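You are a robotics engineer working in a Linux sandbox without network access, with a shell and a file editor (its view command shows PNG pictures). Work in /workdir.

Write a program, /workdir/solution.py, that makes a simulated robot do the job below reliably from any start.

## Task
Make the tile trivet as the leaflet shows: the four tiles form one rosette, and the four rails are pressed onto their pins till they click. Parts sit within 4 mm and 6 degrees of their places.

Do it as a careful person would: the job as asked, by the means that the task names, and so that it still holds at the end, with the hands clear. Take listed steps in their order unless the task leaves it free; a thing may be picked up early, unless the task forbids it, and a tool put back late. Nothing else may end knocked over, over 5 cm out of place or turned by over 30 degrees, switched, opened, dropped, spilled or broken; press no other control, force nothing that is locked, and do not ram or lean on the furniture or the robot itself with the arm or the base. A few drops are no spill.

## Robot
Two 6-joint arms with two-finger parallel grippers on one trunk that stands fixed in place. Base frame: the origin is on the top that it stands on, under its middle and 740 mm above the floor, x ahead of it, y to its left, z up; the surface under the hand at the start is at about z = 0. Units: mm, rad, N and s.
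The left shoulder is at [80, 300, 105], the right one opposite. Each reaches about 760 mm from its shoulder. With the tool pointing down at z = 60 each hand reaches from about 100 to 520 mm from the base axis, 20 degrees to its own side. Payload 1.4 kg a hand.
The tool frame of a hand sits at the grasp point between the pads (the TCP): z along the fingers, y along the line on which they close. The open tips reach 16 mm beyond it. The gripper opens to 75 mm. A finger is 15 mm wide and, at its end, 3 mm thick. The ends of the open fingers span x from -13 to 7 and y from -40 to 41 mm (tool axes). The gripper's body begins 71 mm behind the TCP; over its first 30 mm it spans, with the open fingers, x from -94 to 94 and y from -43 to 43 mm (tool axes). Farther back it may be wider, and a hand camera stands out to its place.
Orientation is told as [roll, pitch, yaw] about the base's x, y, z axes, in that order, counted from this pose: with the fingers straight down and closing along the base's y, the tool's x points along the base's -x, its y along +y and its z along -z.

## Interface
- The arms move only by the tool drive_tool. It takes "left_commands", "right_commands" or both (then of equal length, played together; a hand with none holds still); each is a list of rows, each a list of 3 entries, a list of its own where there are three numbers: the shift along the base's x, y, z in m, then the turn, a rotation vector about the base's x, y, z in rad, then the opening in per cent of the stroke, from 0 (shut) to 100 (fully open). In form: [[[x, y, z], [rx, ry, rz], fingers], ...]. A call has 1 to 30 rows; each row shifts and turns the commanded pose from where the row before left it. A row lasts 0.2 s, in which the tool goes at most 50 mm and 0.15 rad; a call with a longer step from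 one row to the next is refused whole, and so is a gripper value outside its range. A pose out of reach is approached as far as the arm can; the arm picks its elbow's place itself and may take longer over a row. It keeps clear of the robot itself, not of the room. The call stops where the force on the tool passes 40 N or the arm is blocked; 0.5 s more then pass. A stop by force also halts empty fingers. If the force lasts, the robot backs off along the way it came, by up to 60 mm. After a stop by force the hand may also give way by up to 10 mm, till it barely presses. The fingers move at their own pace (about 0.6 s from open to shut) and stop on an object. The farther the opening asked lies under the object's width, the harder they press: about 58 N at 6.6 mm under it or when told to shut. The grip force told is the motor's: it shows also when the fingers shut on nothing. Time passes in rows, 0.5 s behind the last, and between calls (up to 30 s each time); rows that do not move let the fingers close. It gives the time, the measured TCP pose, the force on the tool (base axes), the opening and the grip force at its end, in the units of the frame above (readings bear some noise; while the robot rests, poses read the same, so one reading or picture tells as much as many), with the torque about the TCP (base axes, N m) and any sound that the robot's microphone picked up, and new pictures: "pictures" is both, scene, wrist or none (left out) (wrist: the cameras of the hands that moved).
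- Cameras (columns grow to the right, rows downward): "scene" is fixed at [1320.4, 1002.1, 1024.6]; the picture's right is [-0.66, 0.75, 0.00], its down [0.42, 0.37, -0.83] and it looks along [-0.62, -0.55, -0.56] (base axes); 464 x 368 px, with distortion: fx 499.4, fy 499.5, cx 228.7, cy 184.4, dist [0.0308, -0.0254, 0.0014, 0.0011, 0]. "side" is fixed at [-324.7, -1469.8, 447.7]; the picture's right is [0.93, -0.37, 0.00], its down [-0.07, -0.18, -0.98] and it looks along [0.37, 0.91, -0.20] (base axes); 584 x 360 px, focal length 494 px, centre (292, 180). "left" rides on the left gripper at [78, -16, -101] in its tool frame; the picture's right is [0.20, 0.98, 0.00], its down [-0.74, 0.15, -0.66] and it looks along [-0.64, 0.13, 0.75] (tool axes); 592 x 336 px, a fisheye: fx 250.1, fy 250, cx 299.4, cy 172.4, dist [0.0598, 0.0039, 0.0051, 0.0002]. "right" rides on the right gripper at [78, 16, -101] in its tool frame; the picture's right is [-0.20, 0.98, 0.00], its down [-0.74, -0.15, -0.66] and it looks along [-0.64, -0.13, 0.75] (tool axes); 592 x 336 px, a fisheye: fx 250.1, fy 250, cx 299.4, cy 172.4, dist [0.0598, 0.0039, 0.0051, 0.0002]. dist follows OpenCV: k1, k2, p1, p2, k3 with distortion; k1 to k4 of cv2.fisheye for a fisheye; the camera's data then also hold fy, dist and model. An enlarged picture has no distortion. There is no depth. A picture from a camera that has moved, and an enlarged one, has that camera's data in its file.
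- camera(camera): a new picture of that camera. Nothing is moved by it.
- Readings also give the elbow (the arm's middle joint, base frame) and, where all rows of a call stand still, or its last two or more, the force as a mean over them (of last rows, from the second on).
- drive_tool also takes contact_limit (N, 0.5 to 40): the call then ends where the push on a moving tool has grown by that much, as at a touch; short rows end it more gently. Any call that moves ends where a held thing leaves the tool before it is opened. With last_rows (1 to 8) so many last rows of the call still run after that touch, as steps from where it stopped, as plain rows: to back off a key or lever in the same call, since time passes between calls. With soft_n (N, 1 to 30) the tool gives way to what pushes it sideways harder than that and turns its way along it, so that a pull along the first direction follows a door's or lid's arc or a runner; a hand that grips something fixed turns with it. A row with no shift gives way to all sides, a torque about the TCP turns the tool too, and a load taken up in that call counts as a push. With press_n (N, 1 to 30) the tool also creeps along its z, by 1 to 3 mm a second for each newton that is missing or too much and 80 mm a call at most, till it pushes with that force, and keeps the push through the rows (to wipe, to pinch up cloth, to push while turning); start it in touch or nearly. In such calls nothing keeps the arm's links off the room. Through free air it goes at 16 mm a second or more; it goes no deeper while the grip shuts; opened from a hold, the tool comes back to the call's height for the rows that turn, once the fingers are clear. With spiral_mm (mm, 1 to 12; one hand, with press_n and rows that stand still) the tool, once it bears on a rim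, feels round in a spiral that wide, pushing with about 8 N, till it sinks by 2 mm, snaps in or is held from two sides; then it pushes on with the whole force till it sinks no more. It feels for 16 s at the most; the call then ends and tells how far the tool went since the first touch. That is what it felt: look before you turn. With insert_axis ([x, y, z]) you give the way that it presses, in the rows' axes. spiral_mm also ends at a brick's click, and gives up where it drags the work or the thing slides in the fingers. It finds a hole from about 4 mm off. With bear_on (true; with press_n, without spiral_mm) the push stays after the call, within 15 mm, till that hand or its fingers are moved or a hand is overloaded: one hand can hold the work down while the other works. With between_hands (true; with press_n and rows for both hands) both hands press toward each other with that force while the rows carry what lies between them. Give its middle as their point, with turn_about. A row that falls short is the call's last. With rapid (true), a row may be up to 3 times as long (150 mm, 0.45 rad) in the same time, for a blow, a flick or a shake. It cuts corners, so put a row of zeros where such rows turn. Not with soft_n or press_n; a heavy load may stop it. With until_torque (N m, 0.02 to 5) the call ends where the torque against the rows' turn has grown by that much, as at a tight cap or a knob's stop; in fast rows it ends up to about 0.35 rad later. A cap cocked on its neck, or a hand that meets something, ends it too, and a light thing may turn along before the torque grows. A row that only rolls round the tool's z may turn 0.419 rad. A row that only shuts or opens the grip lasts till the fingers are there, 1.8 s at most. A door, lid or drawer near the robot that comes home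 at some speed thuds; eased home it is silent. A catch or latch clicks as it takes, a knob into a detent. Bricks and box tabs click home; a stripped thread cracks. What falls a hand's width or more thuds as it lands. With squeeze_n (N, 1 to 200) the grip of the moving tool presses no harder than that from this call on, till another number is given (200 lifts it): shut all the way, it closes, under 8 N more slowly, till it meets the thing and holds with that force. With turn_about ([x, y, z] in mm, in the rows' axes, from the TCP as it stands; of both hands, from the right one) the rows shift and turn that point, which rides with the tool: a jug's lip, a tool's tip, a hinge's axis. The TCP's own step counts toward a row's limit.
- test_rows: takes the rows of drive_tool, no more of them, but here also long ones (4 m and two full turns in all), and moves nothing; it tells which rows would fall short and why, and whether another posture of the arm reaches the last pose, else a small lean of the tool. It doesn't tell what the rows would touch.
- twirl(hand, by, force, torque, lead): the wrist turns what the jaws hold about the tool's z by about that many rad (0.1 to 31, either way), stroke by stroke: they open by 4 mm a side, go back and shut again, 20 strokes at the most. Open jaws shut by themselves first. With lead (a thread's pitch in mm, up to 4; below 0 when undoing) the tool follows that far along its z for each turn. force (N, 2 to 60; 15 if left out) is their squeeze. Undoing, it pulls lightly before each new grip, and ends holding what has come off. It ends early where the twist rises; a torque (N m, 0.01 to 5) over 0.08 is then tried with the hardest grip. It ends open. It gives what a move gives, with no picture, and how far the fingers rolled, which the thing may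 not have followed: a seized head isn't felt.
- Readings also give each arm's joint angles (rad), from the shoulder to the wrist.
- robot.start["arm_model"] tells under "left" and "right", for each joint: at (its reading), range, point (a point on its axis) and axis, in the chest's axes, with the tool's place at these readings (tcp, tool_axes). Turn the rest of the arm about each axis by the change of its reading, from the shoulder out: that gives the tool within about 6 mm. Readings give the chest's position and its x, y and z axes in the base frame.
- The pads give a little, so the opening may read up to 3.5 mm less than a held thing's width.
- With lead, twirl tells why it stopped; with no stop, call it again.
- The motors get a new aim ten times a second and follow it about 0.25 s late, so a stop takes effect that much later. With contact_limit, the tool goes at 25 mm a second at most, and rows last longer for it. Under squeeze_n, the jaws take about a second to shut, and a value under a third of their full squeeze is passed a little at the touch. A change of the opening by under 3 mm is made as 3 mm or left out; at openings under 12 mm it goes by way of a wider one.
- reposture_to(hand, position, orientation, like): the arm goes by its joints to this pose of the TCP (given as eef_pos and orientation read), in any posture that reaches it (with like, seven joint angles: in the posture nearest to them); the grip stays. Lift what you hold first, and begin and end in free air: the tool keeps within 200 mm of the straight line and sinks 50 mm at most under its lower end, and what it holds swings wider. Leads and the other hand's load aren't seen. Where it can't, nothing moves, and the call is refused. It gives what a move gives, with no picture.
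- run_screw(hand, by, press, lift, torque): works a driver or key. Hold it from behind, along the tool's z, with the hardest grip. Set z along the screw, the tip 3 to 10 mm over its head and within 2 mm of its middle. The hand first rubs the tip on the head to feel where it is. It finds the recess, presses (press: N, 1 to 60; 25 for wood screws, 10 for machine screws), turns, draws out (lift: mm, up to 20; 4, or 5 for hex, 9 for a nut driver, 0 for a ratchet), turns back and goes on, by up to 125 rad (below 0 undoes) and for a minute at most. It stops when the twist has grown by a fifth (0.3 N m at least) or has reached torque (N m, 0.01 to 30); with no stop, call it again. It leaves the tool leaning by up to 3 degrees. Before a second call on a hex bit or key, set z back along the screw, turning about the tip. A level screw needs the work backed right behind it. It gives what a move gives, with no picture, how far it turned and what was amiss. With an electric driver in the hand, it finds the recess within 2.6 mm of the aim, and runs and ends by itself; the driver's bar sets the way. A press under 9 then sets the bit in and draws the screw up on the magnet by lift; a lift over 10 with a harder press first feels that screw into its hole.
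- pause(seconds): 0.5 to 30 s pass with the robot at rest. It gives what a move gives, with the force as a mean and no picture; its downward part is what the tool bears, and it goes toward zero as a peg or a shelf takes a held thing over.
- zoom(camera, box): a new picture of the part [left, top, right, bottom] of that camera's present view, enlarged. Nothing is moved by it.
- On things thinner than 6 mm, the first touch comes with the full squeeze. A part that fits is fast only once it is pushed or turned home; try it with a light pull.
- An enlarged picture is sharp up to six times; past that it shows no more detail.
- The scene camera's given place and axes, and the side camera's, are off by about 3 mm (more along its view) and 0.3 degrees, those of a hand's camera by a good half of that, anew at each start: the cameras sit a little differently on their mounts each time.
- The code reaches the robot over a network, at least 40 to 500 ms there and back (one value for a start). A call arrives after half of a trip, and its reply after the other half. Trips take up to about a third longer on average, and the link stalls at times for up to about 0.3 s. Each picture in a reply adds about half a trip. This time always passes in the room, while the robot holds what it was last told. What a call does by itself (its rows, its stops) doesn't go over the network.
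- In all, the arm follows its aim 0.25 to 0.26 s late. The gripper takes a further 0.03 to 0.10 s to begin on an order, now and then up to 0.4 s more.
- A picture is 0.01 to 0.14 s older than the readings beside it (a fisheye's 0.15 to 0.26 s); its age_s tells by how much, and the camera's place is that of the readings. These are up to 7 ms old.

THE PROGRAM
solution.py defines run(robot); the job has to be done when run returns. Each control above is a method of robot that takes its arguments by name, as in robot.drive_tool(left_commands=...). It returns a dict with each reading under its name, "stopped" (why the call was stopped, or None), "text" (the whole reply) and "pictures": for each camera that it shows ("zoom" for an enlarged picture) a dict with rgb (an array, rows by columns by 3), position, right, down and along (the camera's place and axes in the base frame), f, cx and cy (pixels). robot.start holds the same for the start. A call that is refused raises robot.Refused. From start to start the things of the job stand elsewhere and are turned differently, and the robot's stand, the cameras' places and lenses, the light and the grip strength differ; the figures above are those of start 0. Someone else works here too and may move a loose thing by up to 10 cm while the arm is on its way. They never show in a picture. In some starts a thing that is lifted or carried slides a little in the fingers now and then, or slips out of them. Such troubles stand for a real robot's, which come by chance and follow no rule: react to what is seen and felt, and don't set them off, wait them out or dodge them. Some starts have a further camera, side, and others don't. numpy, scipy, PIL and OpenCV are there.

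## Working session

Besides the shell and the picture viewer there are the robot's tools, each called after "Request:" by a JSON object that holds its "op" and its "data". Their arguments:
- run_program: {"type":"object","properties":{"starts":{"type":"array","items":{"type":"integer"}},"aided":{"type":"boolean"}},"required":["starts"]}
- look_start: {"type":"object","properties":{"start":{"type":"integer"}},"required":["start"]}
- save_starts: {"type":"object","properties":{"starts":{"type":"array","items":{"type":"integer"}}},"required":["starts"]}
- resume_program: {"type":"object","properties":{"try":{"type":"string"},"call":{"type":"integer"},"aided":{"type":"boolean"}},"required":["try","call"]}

Start 0 reads:
time: 0.0
left_eef_pos: [396.1, 296.5, 112.6]
left_orientation: [-0.003, 0.028, 0.0]
left_ft_force: [-0.6, -0.2, -0.1]
left_moment: [0.02, -0.01, -0.03]
left_finger_gap: 75.0
left_grip_force: 0.0
left_joint angles: [0.007, 0.45, 0.0, 1.326, 1.393, 1.567, 0.009]
left_elbow: [195.0, 299.0, 343.0]
right_eef_pos: [395.2, -297.2, 121.3]
right_orientation: [0.004, 0.044, -0.002]
right_ft_force: [0.5, 0.1, -0.1]
right_moment: [0.0, 0.04, 0.01]
right_finger_gap: 75.0
right_grip_force: 0.0
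right_joint angles: [0.005, 0.464, 0.0, 1.274, 1.447, 1.567, 0.007]
right_elbow: [198.1, -299.0, 341.1]
chest position: [-0.0, 0.1, 105.0]
chest axes: [[1.0, 0.0, 0.0], [0.0, 1.0, 0.0], [0.0, 0.0, 1.0]]
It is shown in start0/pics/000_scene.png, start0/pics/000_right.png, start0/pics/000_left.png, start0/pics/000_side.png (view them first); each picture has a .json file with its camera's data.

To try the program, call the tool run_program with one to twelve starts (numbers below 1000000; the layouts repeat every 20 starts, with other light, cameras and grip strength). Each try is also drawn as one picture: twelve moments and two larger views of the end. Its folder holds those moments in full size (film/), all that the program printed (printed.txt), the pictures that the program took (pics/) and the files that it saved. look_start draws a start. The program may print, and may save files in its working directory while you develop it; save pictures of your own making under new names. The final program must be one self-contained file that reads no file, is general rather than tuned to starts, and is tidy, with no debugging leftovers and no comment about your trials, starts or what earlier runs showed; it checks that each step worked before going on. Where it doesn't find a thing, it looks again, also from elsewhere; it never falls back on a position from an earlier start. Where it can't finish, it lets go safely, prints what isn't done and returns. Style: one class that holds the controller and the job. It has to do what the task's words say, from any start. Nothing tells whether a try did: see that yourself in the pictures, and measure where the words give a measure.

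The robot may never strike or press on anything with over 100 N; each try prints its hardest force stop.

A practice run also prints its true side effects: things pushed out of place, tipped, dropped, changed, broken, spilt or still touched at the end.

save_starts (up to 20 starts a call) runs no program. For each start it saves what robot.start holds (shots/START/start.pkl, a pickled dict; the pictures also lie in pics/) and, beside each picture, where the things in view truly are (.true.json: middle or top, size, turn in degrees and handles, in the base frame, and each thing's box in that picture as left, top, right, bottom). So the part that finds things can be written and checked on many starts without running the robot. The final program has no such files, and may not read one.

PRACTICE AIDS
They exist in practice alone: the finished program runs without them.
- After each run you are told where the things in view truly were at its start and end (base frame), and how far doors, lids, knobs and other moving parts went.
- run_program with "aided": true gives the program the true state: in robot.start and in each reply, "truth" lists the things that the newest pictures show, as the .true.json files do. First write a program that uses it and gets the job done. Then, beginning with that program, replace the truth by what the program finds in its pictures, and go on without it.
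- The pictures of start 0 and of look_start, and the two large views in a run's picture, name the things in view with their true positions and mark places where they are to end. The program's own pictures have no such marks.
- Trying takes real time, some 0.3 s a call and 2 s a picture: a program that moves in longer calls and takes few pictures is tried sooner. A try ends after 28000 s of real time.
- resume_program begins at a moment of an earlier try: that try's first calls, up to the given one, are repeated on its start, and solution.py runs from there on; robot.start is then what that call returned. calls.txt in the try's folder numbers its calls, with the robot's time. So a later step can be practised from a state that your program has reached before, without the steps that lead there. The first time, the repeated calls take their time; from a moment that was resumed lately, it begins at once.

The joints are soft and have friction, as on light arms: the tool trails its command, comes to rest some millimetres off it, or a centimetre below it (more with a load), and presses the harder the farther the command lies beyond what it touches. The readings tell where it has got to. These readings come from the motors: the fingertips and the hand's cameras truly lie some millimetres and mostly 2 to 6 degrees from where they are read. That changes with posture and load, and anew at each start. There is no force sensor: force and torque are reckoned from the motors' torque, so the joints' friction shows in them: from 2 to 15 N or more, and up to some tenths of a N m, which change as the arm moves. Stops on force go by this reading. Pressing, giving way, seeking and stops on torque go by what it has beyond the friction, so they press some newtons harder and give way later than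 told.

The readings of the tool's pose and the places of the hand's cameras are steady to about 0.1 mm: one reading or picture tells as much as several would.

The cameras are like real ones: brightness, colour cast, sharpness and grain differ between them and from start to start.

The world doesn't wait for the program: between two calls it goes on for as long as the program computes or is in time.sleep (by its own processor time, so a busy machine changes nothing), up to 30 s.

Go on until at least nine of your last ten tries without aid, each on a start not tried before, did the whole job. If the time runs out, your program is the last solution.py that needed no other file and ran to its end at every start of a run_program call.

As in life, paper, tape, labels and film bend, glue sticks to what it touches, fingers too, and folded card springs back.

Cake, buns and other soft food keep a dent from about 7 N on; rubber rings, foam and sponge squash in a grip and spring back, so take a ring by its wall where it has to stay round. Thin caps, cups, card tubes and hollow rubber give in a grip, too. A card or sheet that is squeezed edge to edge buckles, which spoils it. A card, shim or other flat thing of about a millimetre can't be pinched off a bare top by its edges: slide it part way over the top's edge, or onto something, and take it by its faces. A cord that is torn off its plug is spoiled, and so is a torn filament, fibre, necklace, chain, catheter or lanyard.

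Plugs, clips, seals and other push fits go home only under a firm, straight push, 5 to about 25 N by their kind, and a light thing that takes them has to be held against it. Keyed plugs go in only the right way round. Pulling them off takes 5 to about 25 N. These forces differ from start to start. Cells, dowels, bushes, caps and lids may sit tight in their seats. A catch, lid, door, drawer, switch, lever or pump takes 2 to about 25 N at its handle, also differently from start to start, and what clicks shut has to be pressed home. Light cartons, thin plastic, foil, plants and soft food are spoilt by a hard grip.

```bash
cd /workdir; ls -laR . | head -50; cat start0/pics/*.json; nproc; free -g; python3 -c "import cv2, scipy, numpy; print(cv2.__version__, scipy.__version__, numpy.__version__)"; pip list 2>/dev/null
```

```text
.:
total 16
drwxr-xr-x  4 agent agent 4096 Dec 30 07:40 .
drwxr-xr-x 22 root  root  4096 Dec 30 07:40 ..
drwxr-xr-x  2 agent agent 4096 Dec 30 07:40 pics
drwxr-xr-x  3 agent agent 4096 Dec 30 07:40 start0

./pics:
total 8
drwxr-xr-x 2 agent agent 4096 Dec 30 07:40 .
drwxr-xr-x 4 agent agent 4096 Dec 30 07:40 ..

./start0:
total 12
drwxr-xr-x 3 agent agent 4096 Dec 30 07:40 .
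drwxr-xr-x 4 agent agent 4096 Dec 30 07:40 ..
drwxr-xr-x 2 agent agent 4096 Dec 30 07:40 pics

./start0/pics:
total 1264
drwxr-xr-x 2 agent agent   4096 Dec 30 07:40 .
drwxr-xr-x 3 agent agent   4096 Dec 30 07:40 ..
-rw-r--r-- 1 agent agent    269 Jan  1  1970 000_left.json
-rw-r--r-- 1 agent agent 329139 Jan  1  1970 000_left.png
-rw-r--r-- 1 agent agent    273 Jan  1  1970 000_right.json
-rw-r--r-- 1 agent agent 254380 Jan  1  1970 000_right.png
-rw-r--r-- 1 agent agent    274 Jan  1  1970 000_scene.json
-rw-r--r-- 1 agent agent 322701 Jan  1  1970 000_scene.png
-rw-r--r-- 1 agent agent    198 Jan  1  1970 000_side.json
-rw-r--r-- 1 agent agent 354514 Jan  1  1970 000_side.png
{"position": [320.8, 280.5, 216.4], "right": [-0.2029, 0.9793, 0.002], "down": [0.7573, 0.1557, 0.6342], "along": [0.6208, 0.1301, -0.7731], "f": 250.1, "cx": 299.4, "cy": 172.4, "fy": 250.0, "dist": [0.0598, 0.0039, 0.0051, 0.0002], "model": "fisheye", "age_s": 0.214}{"position": [322.8, -281.5, 226.5], "right": [0.2059, 0.9786, -0.0055], "down": [0.7664, -0.1577, 0.6227], "along": [0.6084, -0.1324, -0.7825], "f": 250.1, "cx": 299.4, "cy": 172.4, "fy": 250.0, "dist": [0.0598, 0.0039, 0.0051, 0.0002], "model": "fisheye", "age_s": 0.205}{"position": [1320.4, 1002.1, 1024.6], "right": [-0.6631, 0.7485, 0.0], "down": [0.4163, 0.3688, -0.831], "along": [-0.622, -0.5511, -0.5562], "f": 499.4, "cx": 228.7, "cy": 184.4, "fy": 499.5, "dist": [0.0308, -0.0254, 0.0014, 0.0011, 0], "model": "radial", "age_s": 0.111}{"position": [-324.7, -1469.8, 447.7], "right": [0.9271, -0.3748, 0.0], "down": [-0.0745, -0.1842, -0.9801], "along": [0.3673, 0.9086, -0.1987], "f": 494.5, "cx": 292.0, "cy": 180.0, "age_s": 0.124}2
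               total        used        free      shared  buff/cache   available
Mem:               3           0           3           0           0           3
Swap:              0           0           0
4.12.0 1.16.1 2.3.5
```

View /workdir/start0/pics/000_scene.png

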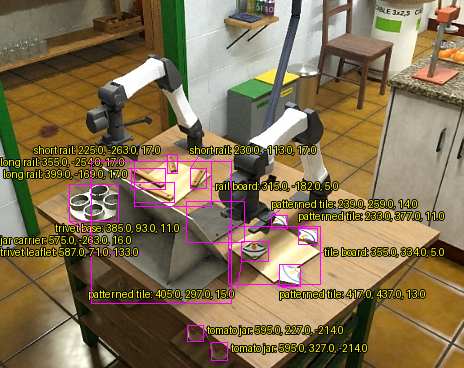

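View /workdir/start0/pics/000_right.png

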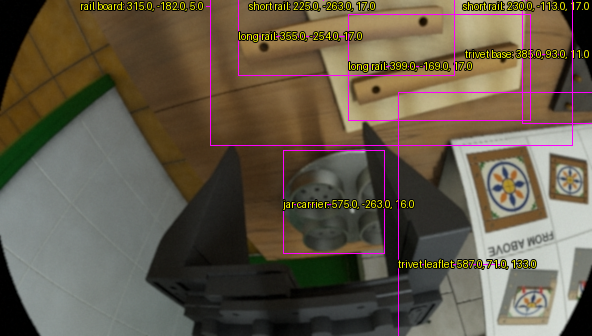

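View /workdir/start0/pics/000_left.png

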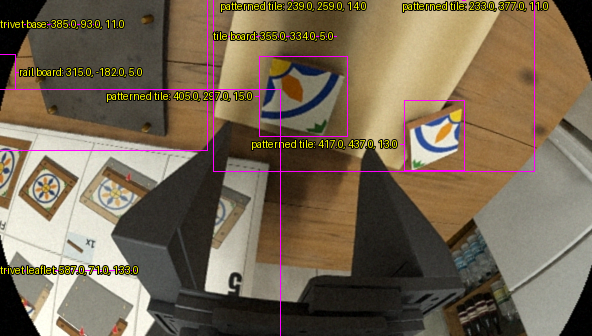

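View /workdir/start0/pics/000_side.png

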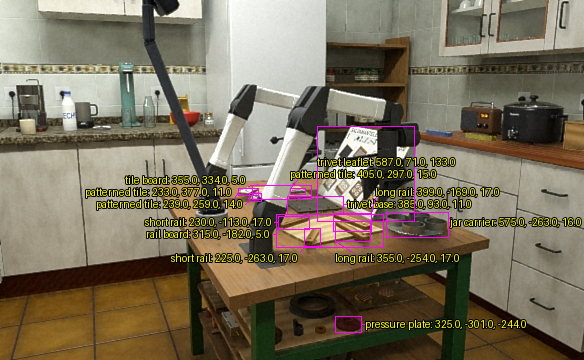

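Request:
{"op": "save_starts", "data": {"starts": [0,1,2,3,4,5,6,7,8,9,10,11,12,13,14,15,16,17,18,19]}}

```text
shots/0: start.pkl, pics/000_scene.true.json, pics/000_right.true.json, pics/000_left.true.json, pics/000_side.true.json
shots/1: start.pkl, pics/000_scene.true.json, pics/000_right.true.json, pics/000_left.true.json, pics/000_side.true.json
shots/2: start.pkl, pics/000_scene.true.json, pics/000_right.true.json, pics/000_left.true.json, pics/000_side.true.json
shots/3: start.pkl, pics/000_scene.true.json, pics/000_right.true.json, pics/000_left.true.json, pics/000_side.true.json
shots/4: start.pkl, pics/000_scene.true.json, pics/000_right.true.json, pics/000_left.true.json, pics/000_side.true.json
shots/5: start.pkl, pics/000_scene.true.json, pics/000_right.true.json, pics/000_left.true.json, pics/000_side.true.json
shots/6: start.pkl, pics/000_scene.true.json, pics/000_right.true.json, pics/000_left.true.json, pics/000_side.true.json
shots/7: start.pkl, pics/000_scene.true.json, pics/000_right.true.json, pics/000_left.true.json, pics/000_side.true.json
shots/8: start.pkl, pics/000_scene.true.json, pics/000_right.true.json, pics/000_left.true.json, pics/000_side.true.json
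shots/9: start.pkl, pics/000_scene.true.json, pics/000_right.true.json, pics/000_left.true.json, pics/000_side.true.json
shots/10: start.pkl, pics/000_scene.true.json, pics/000_right.true.json, pics/000_left.true.json, pics/000_side.true.json
shots/11: start.pkl, pics/000_scene.true.json, pics/000_right.true.json, pics/000_left.true.json, pics/000_side.true.json
shots/12: start.pkl, pics/000_scene.true.json, pics/000_right.true.json, pics/000_left.true.json, pics/000_side.true.json
shots/13: start.pkl, pics/000_scene.true.json, pics/000_right.true.json, pics/000_left.true.json, pics/000_side.true.json
shots/14: start.pkl, pics/000_scene.true.json, pics/000_right.true.json, pics/000_left.true.json, pics/000_side.true.json
shots/15: start.pkl, pics/000_scene.true.json, pics/000_right.true.json, pics/000_left.true.json, pics/000_side.true.json
shots/16: start.pkl, pics/000_scene.true.json, pics/000_right.true.json, pics/000_left.true.json, pics/000_side.true.json
shots/17: start.pkl, pics/000_scene.true.json, pics/000_right.true.json, pics/000_left.true.json, pics/000_side.true.json
shots/18: start.pkl, pics/000_scene.true.json, pics/000_right.true.json, pics/000_left.true.json, pics/000_side.true.json
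shots/19: start.pkl, pics/000_scene.true.json, pics/000_right.true.json, pics/000_left.true.json, pics/000_side.true.json
```

```bash
cd /workdir; ls shots/0 shots/0/pics; for f in shots/0/pics/*.true.json; do echo $f; python3 -m json.tool --compact $f; done; python3 - <<'E'
import pickle
s=pickle.load(open('shots/0/start.pkl','rb'))
for k,v in s.items():
    if k=='pictures':
        for c,p in v.items(): print(c,{a:(b.shape if hasattr(b,'shape') else b) for a,b in p.items()})
    else: print(k,':',repr(v))
E
```

```text
shots/0:
pics
start.pkl

shots/0/pics:
000_left.json
000_left.png
000_left.true.json
000_right.json
000_right.png
000_right.true.json
000_scene.json
000_scene.png
000_scene.true.json
000_side.json
000_side.png
000_side.true.json
shots/0/pics/000_left.true.json
{"time_s":0.0,"things":[{"name":"trivet base","centre":[385.0,93.0,11.0],"size":[165.0,165.0,22.0],"yaw":-94.0,"tilt":0,"foot_top_z":[0.0,22.0],"box":[-11,-100,207,150]},{"name":"patterned tile","centre":[233.0,377.0,11.0],"size":[58.0,58.0,10.0],"yaw":121.0,"tilt":9,"foot_top_z":[0.0,22.0],"box":[402,-128,528,-10]},{"name":"patterned tile","centre":[239.0,259.0,14.0],"size":[58.0,58.0,10.0],"yaw":131.0,"tilt":13,"foot_top_z":[0.0,28.0],"box":[220,-136,364,-72]},{"name":"patterned tile","centre":[417.0,437.0,13.0],"size":[58.0,58.0,10.0],"yaw":-57.0,"tilt":12,"foot_top_z":[0.0,26.0],"box":[404,100,464,170]},{"name":"patterned tile","centre":[405.0,297.0,15.0],"size":[58.0,58.0,10.0],"yaw":-3.0,"tilt":0,"foot_top_z":[10.0,20.0],"box":[259,56,347,136]},{"name":"long rail","centre":[399.0,-169.0,17.0],"size":[163.0,22.0,13.0],"yaw":-81.0,"tilt":0,"foot_top_z":[10.0,23.0]},{"name":"short rail","centre":[230.0,-113.0,17.0],"size":[22.0,117.0,13.0],"yaw":115.0,"tilt":0,"foot_top_z":[10.0,23.0]},{"name":"long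 rail","centre":[355.0,-254.0,17.0],"size":[163.0,22.0,13.0],"yaw":-89.0,"tilt":0,"foot_top_z":[10.0,23.0]},{"name":"short rail","centre":[225.0,-263.0,17.0],"size":[22.0,117.0,13.0],"yaw":145.0,"tilt":0,"foot_top_z":[10.0,23.0]},{"name":"tile board","centre":[355.0,334.0,5.0],"size":[200.0,200.0,10.0],"yaw":-97.0,"tilt":0,"foot_top_z":[0.0,10.0],"box":[213,-104,534,171]},{"name":"rail board","centre":[315.0,-182.0,5.0],"size":[200.0,260.0,10.0],"yaw":-81.0,"tilt":0,"foot_top_z":[0.0,10.0],"box":[-5,54,15,89]},{"name":"jar carrier","centre":[575.0,-263.0,16.0],"size":[184.0,184.0,31.0],"yaw":-90.0,"tilt":0,"foot_top_z":[0.0,31.0]},{"name":"trivet leaflet","centre":[587.0,71.0,133.0],"size":[420.0,193.0,265.0],"yaw":-90.0,"tilt":0,"foot_top_z":[0.0,265.0],"box":[-9,89,280,456]},{"name":"pressure plate","centre":[325.0,-301.0,-244.0],"size":[76.0,76.0,21.0],"yaw":-90.0,"tilt":0,"foot_top_z":[-255.0,-234.0]},{"name":"tomato jar","centre":[595.0,327.0,-214.0],"size":[56.0,56.0,82.0],"yaw":-90.0,"tilt":0,"foot_top_z":[-255.0,-173.0]},{"name":"tomato jar","centre":[595.0,227.0,-214.0],"size":[56.0,56.0,82.0],"yaw":-90.0,"tilt":0,"foot_top_z":[-255.0,-173.0]}]}
shots/0/pics/000_right.true.json
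{"time_s":0.0,"things":[{"name":"trivet base","centre":[385.0,93.0,11.0],"size":[165.0,165.0,22.0],"yaw":-94.0,"tilt":0,"foot_top_z":[0.0,22.0],"box":[522,-19,608,123]},{"name":"patterned tile","centre":[233.0,377.0,11.0],"size":[58.0,58.0,10.0],"yaw":121.0,"tilt":9,"foot_top_z":[0.0,22.0]},{"name":"patterned tile","centre":[239.0,259.0,14.0],"size":[58.0,58.0,10.0],"yaw":131.0,"tilt":13,"foot_top_z":[0.0,28.0]},{"name":"patterned tile","centre":[417.0,437.0,13.0],"size":[58.0,58.0,10.0],"yaw":-57.0,"tilt":12,"foot_top_z":[0.0,26.0]},{"name":"patterned tile","centre":[405.0,297.0,15.0],"size":[58.0,58.0,10.0],"yaw":-3.0,"tilt":0,"foot_top_z":[10.0,20.0]},{"name":"long rail","centre":[399.0,-169.0,17.0],"size":[163.0,22.0,13.0],"yaw":-81.0,"tilt":0,"foot_top_z":[10.0,23.0],"box":[348,14,530,120]},{"name":"short rail","centre":[230.0,-113.0,17.0],"size":[22.0,117.0,13.0],"yaw":115.0,"tilt":0,"foot_top_z":[10.0,23.0],"box":[492,-102,560,-36]},{"name":"long rail","centre":[355.0,-254.0,17.0],"size":[163.0,22.0,13.0],"yaw":-89.0,"tilt":0,"foot_top_z":[10.0,23.0],"box":[238,-6,454,75]},{"name":"short rail","centre":[225.0,-263.0,17.0],"size":[22.0,117.0,13.0],"yaw":145.0,"tilt":0,"foot_top_z":[10.0,23.0],"box":[249,-136,397,-84]},{"name":"tile board","centre":[355.0,334.0,5.0],"size":[200.0,200.0,10.0],"yaw":-97.0,"tilt":0,"foot_top_z":[0.0,10.0]},{"name":"rail board","centre":[315.0,-182.0,5.0],"size":[200.0,260.0,10.0],"yaw":-81.0,"tilt":0,"foot_top_z":[0.0,10.0],"box":[210,-135,572,145]},{"name":"jar carrier","centre":[575.0,-263.0,16.0],"size":[184.0,184.0,31.0],"yaw":-90.0,"tilt":0,"foot_top_z":[0.0,31.0],"box":[283,150,384,253]},{"name":"trivet leaflet","centre":[587.0,71.0,133.0],"size":[420.0,193.0,265.0],"yaw":-90.0,"tilt":0,"foot_top_z":[0.0,265.0],"box":[398,92,608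,435]},{"name":"pressure plate","centre":[325.0,-301.0,-244.0],"size":[76.0,76.0,21.0],"yaw":-90.0,"tilt":0,"foot_top_z":[-255.0,-234.0]},{"name":"tomato jar","centre":[595.0,327.0,-214.0],"size":[56.0,56.0,82.0],"yaw":-90.0,"tilt":0,"foot_top_z":[-255.0,-173.0]},{"name":"tomato jar","centre":[595.0,227.0,-214.0],"size":[56.0,56.0,82.0],"yaw":-90.0,"tilt":0,"foot_top_z":[-255.0,-173.0]}]}
shots/0/pics/000_scene.true.json
{"time_s":0.0,"things":[{"name":"trivet base","centre":[385.0,93.0,11.0],"size":[165.0,165.0,22.0],"yaw":-94.0,"tilt":0,"foot_top_z":[0.0,22.0],"box":[186,201,244,242]},{"name":"patterned tile","centre":[233.0,377.0,11.0],"size":[58.0,58.0,10.0],"yaw":121.0,"tilt":9,"foot_top_z":[0.0,22.0],"box":[298,228,317,244]},{"name":"patterned tile","centre":[239.0,259.0,14.0],"size":[58.0,58.0,10.0],"yaw":131.0,"tilt":13,"foot_top_z":[0.0,28.0],"box":[271,215,287,228]},{"name":"patterned tile","centre":[417.0,437.0,13.0],"size":[58.0,58.0,10.0],"yaw":-57.0,"tilt":12,"foot_top_z":[0.0,26.0],"box":[279,264,300,286]},{"name":"patterned tile","centre":[405.0,297.0,15.0],"size":[58.0,58.0,10.0],"yaw":-3.0,"tilt":0,"foot_top_z":[10.0,20.0],"box":[241,241,268,261]},{"name":"long rail","centre":[399.0,-169.0,17.0],"size":[163.0,22.0,13.0],"yaw":-81.0,"tilt":0,"foot_top_z":[10.0,23.0],"box":[134,182,174,202]},{"name":"short rail","centre":[230.0,-113.0,17.0],"size":[22.0,117.0,13.0],"yaw":115.0,"tilt":0,"foot_top_z":[10.0,23.0],"box":[190,168,206,188]},{"name":"long rail","centre":[355.0,-254.0,17.0],"size":[163.0,22.0,13.0],"yaw":-89.0,"tilt":0,"foot_top_z":[10.0,23.0],"box":[131,168,165,189]},{"name":"short rail","centre":[225.0,-263.0,17.0],"size":[22.0,117.0,13.0],"yaw":145.0,"tilt":0,"foot_top_z":[10.0,23.0],"box":[167,154,177,173]},{"name":"tile board","centre":[355.0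,334.0,5.0],"size":[200.0,200.0,10.0],"yaw":-97.0,"tilt":0,"foot_top_z":[0.0,10.0],"box":[228,226,320,284]},{"name":"rail board","centre":[315.0,-182.0,5.0],"size":[200.0,260.0,10.0],"yaw":-81.0,"tilt":0,"foot_top_z":[0.0,10.0],"box":[134,161,211,206]},{"name":"jar carrier","centre":[575.0,-263.0,16.0],"size":[184.0,184.0,31.0],"yaw":-90.0,"tilt":0,"foot_top_z":[0.0,31.0],"box":[69,184,118,221]},{"name":"trivet leaflet","centre":[587.0,71.0,133.0],"size":[420.0,193.0,265.0],"yaw":-90.0,"tilt":0,"foot_top_z":[0.0,265.0],"box":[91,161,231,303]},{"name":"pressure plate","centre":[325.0,-301.0,-244.0],"size":[76.0,76.0,21.0],"yaw":-90.0,"tilt":0,"foot_top_z":[-255.0,-234.0]},{"name":"tomato jar","centre":[595.0,327.0,-214.0],"size":[56.0,56.0,82.0],"yaw":-90.0,"tilt":0,"foot_top_z":[-255.0,-173.0],"box":[211,342,227,360]},{"name":"tomato jar","centre":[595.0,227.0,-214.0],"size":[56.0,56.0,82.0],"yaw":-90.0,"tilt":0,"foot_top_z":[-255.0,-173.0],"box":[187,325,203,341]}]}
shots/0/pics/000_side.true.json
{"time_s":0.0,"things":[{"name":"trivet base","centre":[385.0,93.0,11.0],"size":[165.0,165.0,22.0],"yaw":-94.0,"tilt":0,"foot_top_z":[0.0,22.0],"box":[287,196,343,214]},{"name":"patterned tile","centre":[233.0,377.0,11.0],"size":[58.0,58.0,10.0],"yaw":121.0,"tilt":9,"foot_top_z":[0.0,22.0],"box":[238,188,258,195]},{"name":"patterned tile","centre":[239.0,259.0,14.0],"size":[58.0,58.0,10.0],"yaw":131.0,"tilt":13,"foot_top_z":[0.0,28.0],"box":[249,193,261,201]},{"name":"patterned tile","centre":[417.0,437.0,13.0],"size":[58.0,58.0,10.0],"yaw":-57.0,"tilt":12,"foot_top_z":[0.0,26.0]},{"name":"patterned tile","centre":[405.0,297.0,15.0],"size":[58.0,58.0,10.0],"yaw":-3.0,"tilt":0,"foot_top_z":[10.0,20.0],"box":[290,188,305,194]},{"name":"long rail","centre":[399.0,-169.0,17.0],"size":[163.0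,22.0,13.0],"yaw":-81.0,"tilt":0,"foot_top_z":[10.0,23.0],"box":[333,213,371,231]},{"name":"short rail","centre":[230.0,-113.0,17.0],"size":[22.0,117.0,13.0],"yaw":115.0,"tilt":0,"foot_top_z":[10.0,23.0],"box":[278,216,309,229]},{"name":"long rail","centre":[355.0,-254.0,17.0],"size":[163.0,22.0,13.0],"yaw":-89.0,"tilt":0,"foot_top_z":[10.0,23.0],"box":[335,221,370,241]},{"name":"short rail","centre":[225.0,-263.0,17.0],"size":[22.0,117.0,13.0],"yaw":145.0,"tilt":0,"foot_top_z":[10.0,23.0],"box":[304,228,320,246]},{"name":"tile board","centre":[355.0,334.0,5.0],"size":[200.0,200.0,10.0],"yaw":-97.0,"tilt":0,"foot_top_z":[0.0,10.0],"box":[252,185,311,199]},{"name":"rail board","centre":[315.0,-182.0,5.0],"size":[200.0,260.0,10.0],"yaw":-81.0,"tilt":0,"foot_top_z":[0.0,10.0],"box":[276,214,383,247]},{"name":"jar carrier","centre":[575.0,-263.0,16.0],"size":[184.0,184.0,31.0],"yaw":-90.0,"tilt":0,"foot_top_z":[0.0,31.0],"box":[386,212,448,237]},{"name":"trivet leaflet","centre":[587.0,71.0,133.0],"size":[420.0,193.0,265.0],"yaw":-90.0,"tilt":0,"foot_top_z":[0.0,265.0],"box":[317,126,414,221]},{"name":"pressure plate","centre":[325.0,-301.0,-244.0],"size":[76.0,76.0,21.0],"yaw":-90.0,"tilt":0,"foot_top_z":[-255.0,-234.0],"box":[335,316,361,332]},{"name":"tomato jar","centre":[595.0,327.0,-214.0],"size":[56.0,56.0,82.0],"yaw":-90.0,"tilt":0,"foot_top_z":[-255.0,-173.0]},{"name":"tomato jar","centre":[595.0,227.0,-214.0],"size":[56.0,56.0,82.0],"yaw":-90.0,"tilt":0,"foot_top_z":[-255.0,-173.0]}]}
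stopped : None
text : 'time: 0.0\nleft_eef_pos: [396.1, 296.5, 112.6]\nleft_orientation: [-0.003, 0.028, 0.0]\nleft_ft_force: [-0.6, -0.2, -0.1]\nleft_moment: [0.02, -0.01, -0.03]\nleft_finger_gap: 75.0\nleft_grip_force: 0.0\nleft_joint angles: [0.007, 0.45, 0.0, 1.326, 1.393, 1.567, 0.009]\nleft_elbow: [195.0, 299.0, 343.0]\nright_eef_pos: [395.2, -297.2, 121.3]\nright_orientation: [0.004, 0.044, -0.002]\nright_ft_force: [0.5, 0.1, -0.1]\nright_moment: [0.0, 0.04, 0.01]\nright_finger_gap: 75.0\nright_grip_force: 0.0\nright_joint angles: [0.005, 0.464, 0.0, 1.274, 1.447, 1.567, 0.007]\nright_elbow: [198.1, -299.0, 341.1]\nchest position: [-0.0, 0.1, 105.0]\nchest axes: [[1.0, 0.0, 0.0], [0.0, 1.0, 0.0], [0.0, 0.0, 1.0]]'
time : 0.0
left_eef_pos : [396.1, 296.5, 112.6]
left_orientation : [-0.003, 0.028, 0.0]
left_ft_force : [-0.6, -0.2, -0.1]
left_moment : [0.02, -0.01, -0.03]
left_finger_gap : 75.0
left_grip_force : 0.0
left_joint angles : [0.007, 0.45, 0.0, 1.326, 1.393, 1.567, 0.009]
left_elbow : [195.0, 299.0, 343.0]
right_eef_pos : [395.2, -297.2, 121.3]
right_orientation : [0.004, 0.044, -0.002]
right_ft_force : [0.5, 0.1, -0.1]
right_moment : [0.0, 0.04, 0.01]
right_finger_gap : 75.0
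right_grip_force : 0.0
right_joint angles : [0.005, 0.464, 0.0, 1.274, 1.447, 1.567, 0.007]
right_elbow : [198.1, -299.0, 341.1]
chest position : [-0.0, 0.1, 105.0]
chest axes : [[1.0, 0.0, 0.0], [0.0, 1.0, 0.0], [0.0, 0.0, 1.0]]
scene {'position': (3,), 'right': (3,), 'down': (3,), 'along': (3,), 'f': 499.4, 'cx': 228.7, 'cy': 184.4, 'fy': 499.5, 'dist': (5,), 'model': 'radial', 'age_s': 0.111, 'rgb': (368, 464, 3)}
right {'position': (3,), 'right': (3,), 'down': (3,), 'along': (3,), 'f': 250.1, 'cx': 299.4, 'cy': 172.4, 'fy': 250.0, 'dist': (4,), 'model': 'fisheye', 'age_s': 0.205, 'rgb': (336, 592, 3)}
left {'position': (3,), 'right': (3,), 'down': (3,), 'along': (3,), 'f': 250.1, 'cx': 299.4, 'cy': 172.4, 'fy': 250.0, 'dist': (4,), 'model': 'fisheye', 'age_s': 0.214, 'rgb': (336, 592, 3)}
side {'position': (3,), 'right': (3,), 'down': (3,), 'along': (3,), 'f': 494.5, 'cx': 292.0, 'cy': 180.0, 'age_s': 0.124, 'rgb': (360, 584, 3)}
arm_model : {'left': {'at': [0.00733, 0.4496, 0.0, 1.32662, 1.3933, 1.56661, 0.00785], 'range': [[-2.58309, 3.01942], [-1.53589, 2.05949], [0.0, 0.0], [0.03491, 3.05433], [-1.53589, 1.53589], [0.03491, 3.10669], [-2.05949, 2.05949]], 'point': [[60.0, 300.0, -40.9], [80.0, 299.8, 0.0], [80.0, 299.8, 0.0], [194.7, 299.0, 237.8], [446.8, 297.2, 246.5], [484.2, 296.9, 171.5], [443.8, 297.1, 137.3]], 'axis': [[0.0, 0.0, -1.0], [0.0073, 1.0, 0.0], [0.0, 0.0, 0.0], [0.0073, 1.0, 0.0], [0.0073, 1.0, 0.0], [0.9996, -0.0073, -0.028], [0.028, 0.004, 0.9996]], 'slides': [False, False, False, False, False, False, False], 'tcp': [396.1, 296.5, 7.6], 'tool_axes': [[-0.9996, -0.0007, 0.028], [-0.0008, 1.0, -0.004], [-0.028, -0.004, -0.9996]]}, 'right': {'at': [0.00576, 0.46373, 0.0, 1.27444, 1.44653, 1.56678, 0.00768], 'range': [[-2.58309, 3.01942], [-1.53589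, 2.05949], [0.0, 0.0], [0.03491, 3.05433], [-1.53589, 1.53589], [0.03491, 3.10669], [-2.05949, 2.05949]], 'point': [[60.0, -300.0, -40.9], [80.0, -299.9, 0.0], [80.0, -299.9, 0.0], [198.1, -299.2, 236.1], [449.7, -297.8, 254.5], [485.9, -297.6, 178.8], [444.9, -297.7, 145.3]], 'axis': [[0.0, 0.0, 1.0], [-0.0057, 1.0, 0.0], [0.0, 0.0, 0.0], [-0.0057, 1.0, 0.0], [-0.0057, 1.0, 0.0], [-0.9991, -0.0057, 0.0432], [-0.0433, 0.0037, -0.9991]], 'slides': [False, False, False, False, False, False, False], 'tcp': [395.3, -297.1, 16.3], 'tool_axes': [[-0.9991, 0.0021, 0.0433], [0.0022, 1.0, 0.0037], [-0.0433, 0.0037, -0.9991]]}}
```

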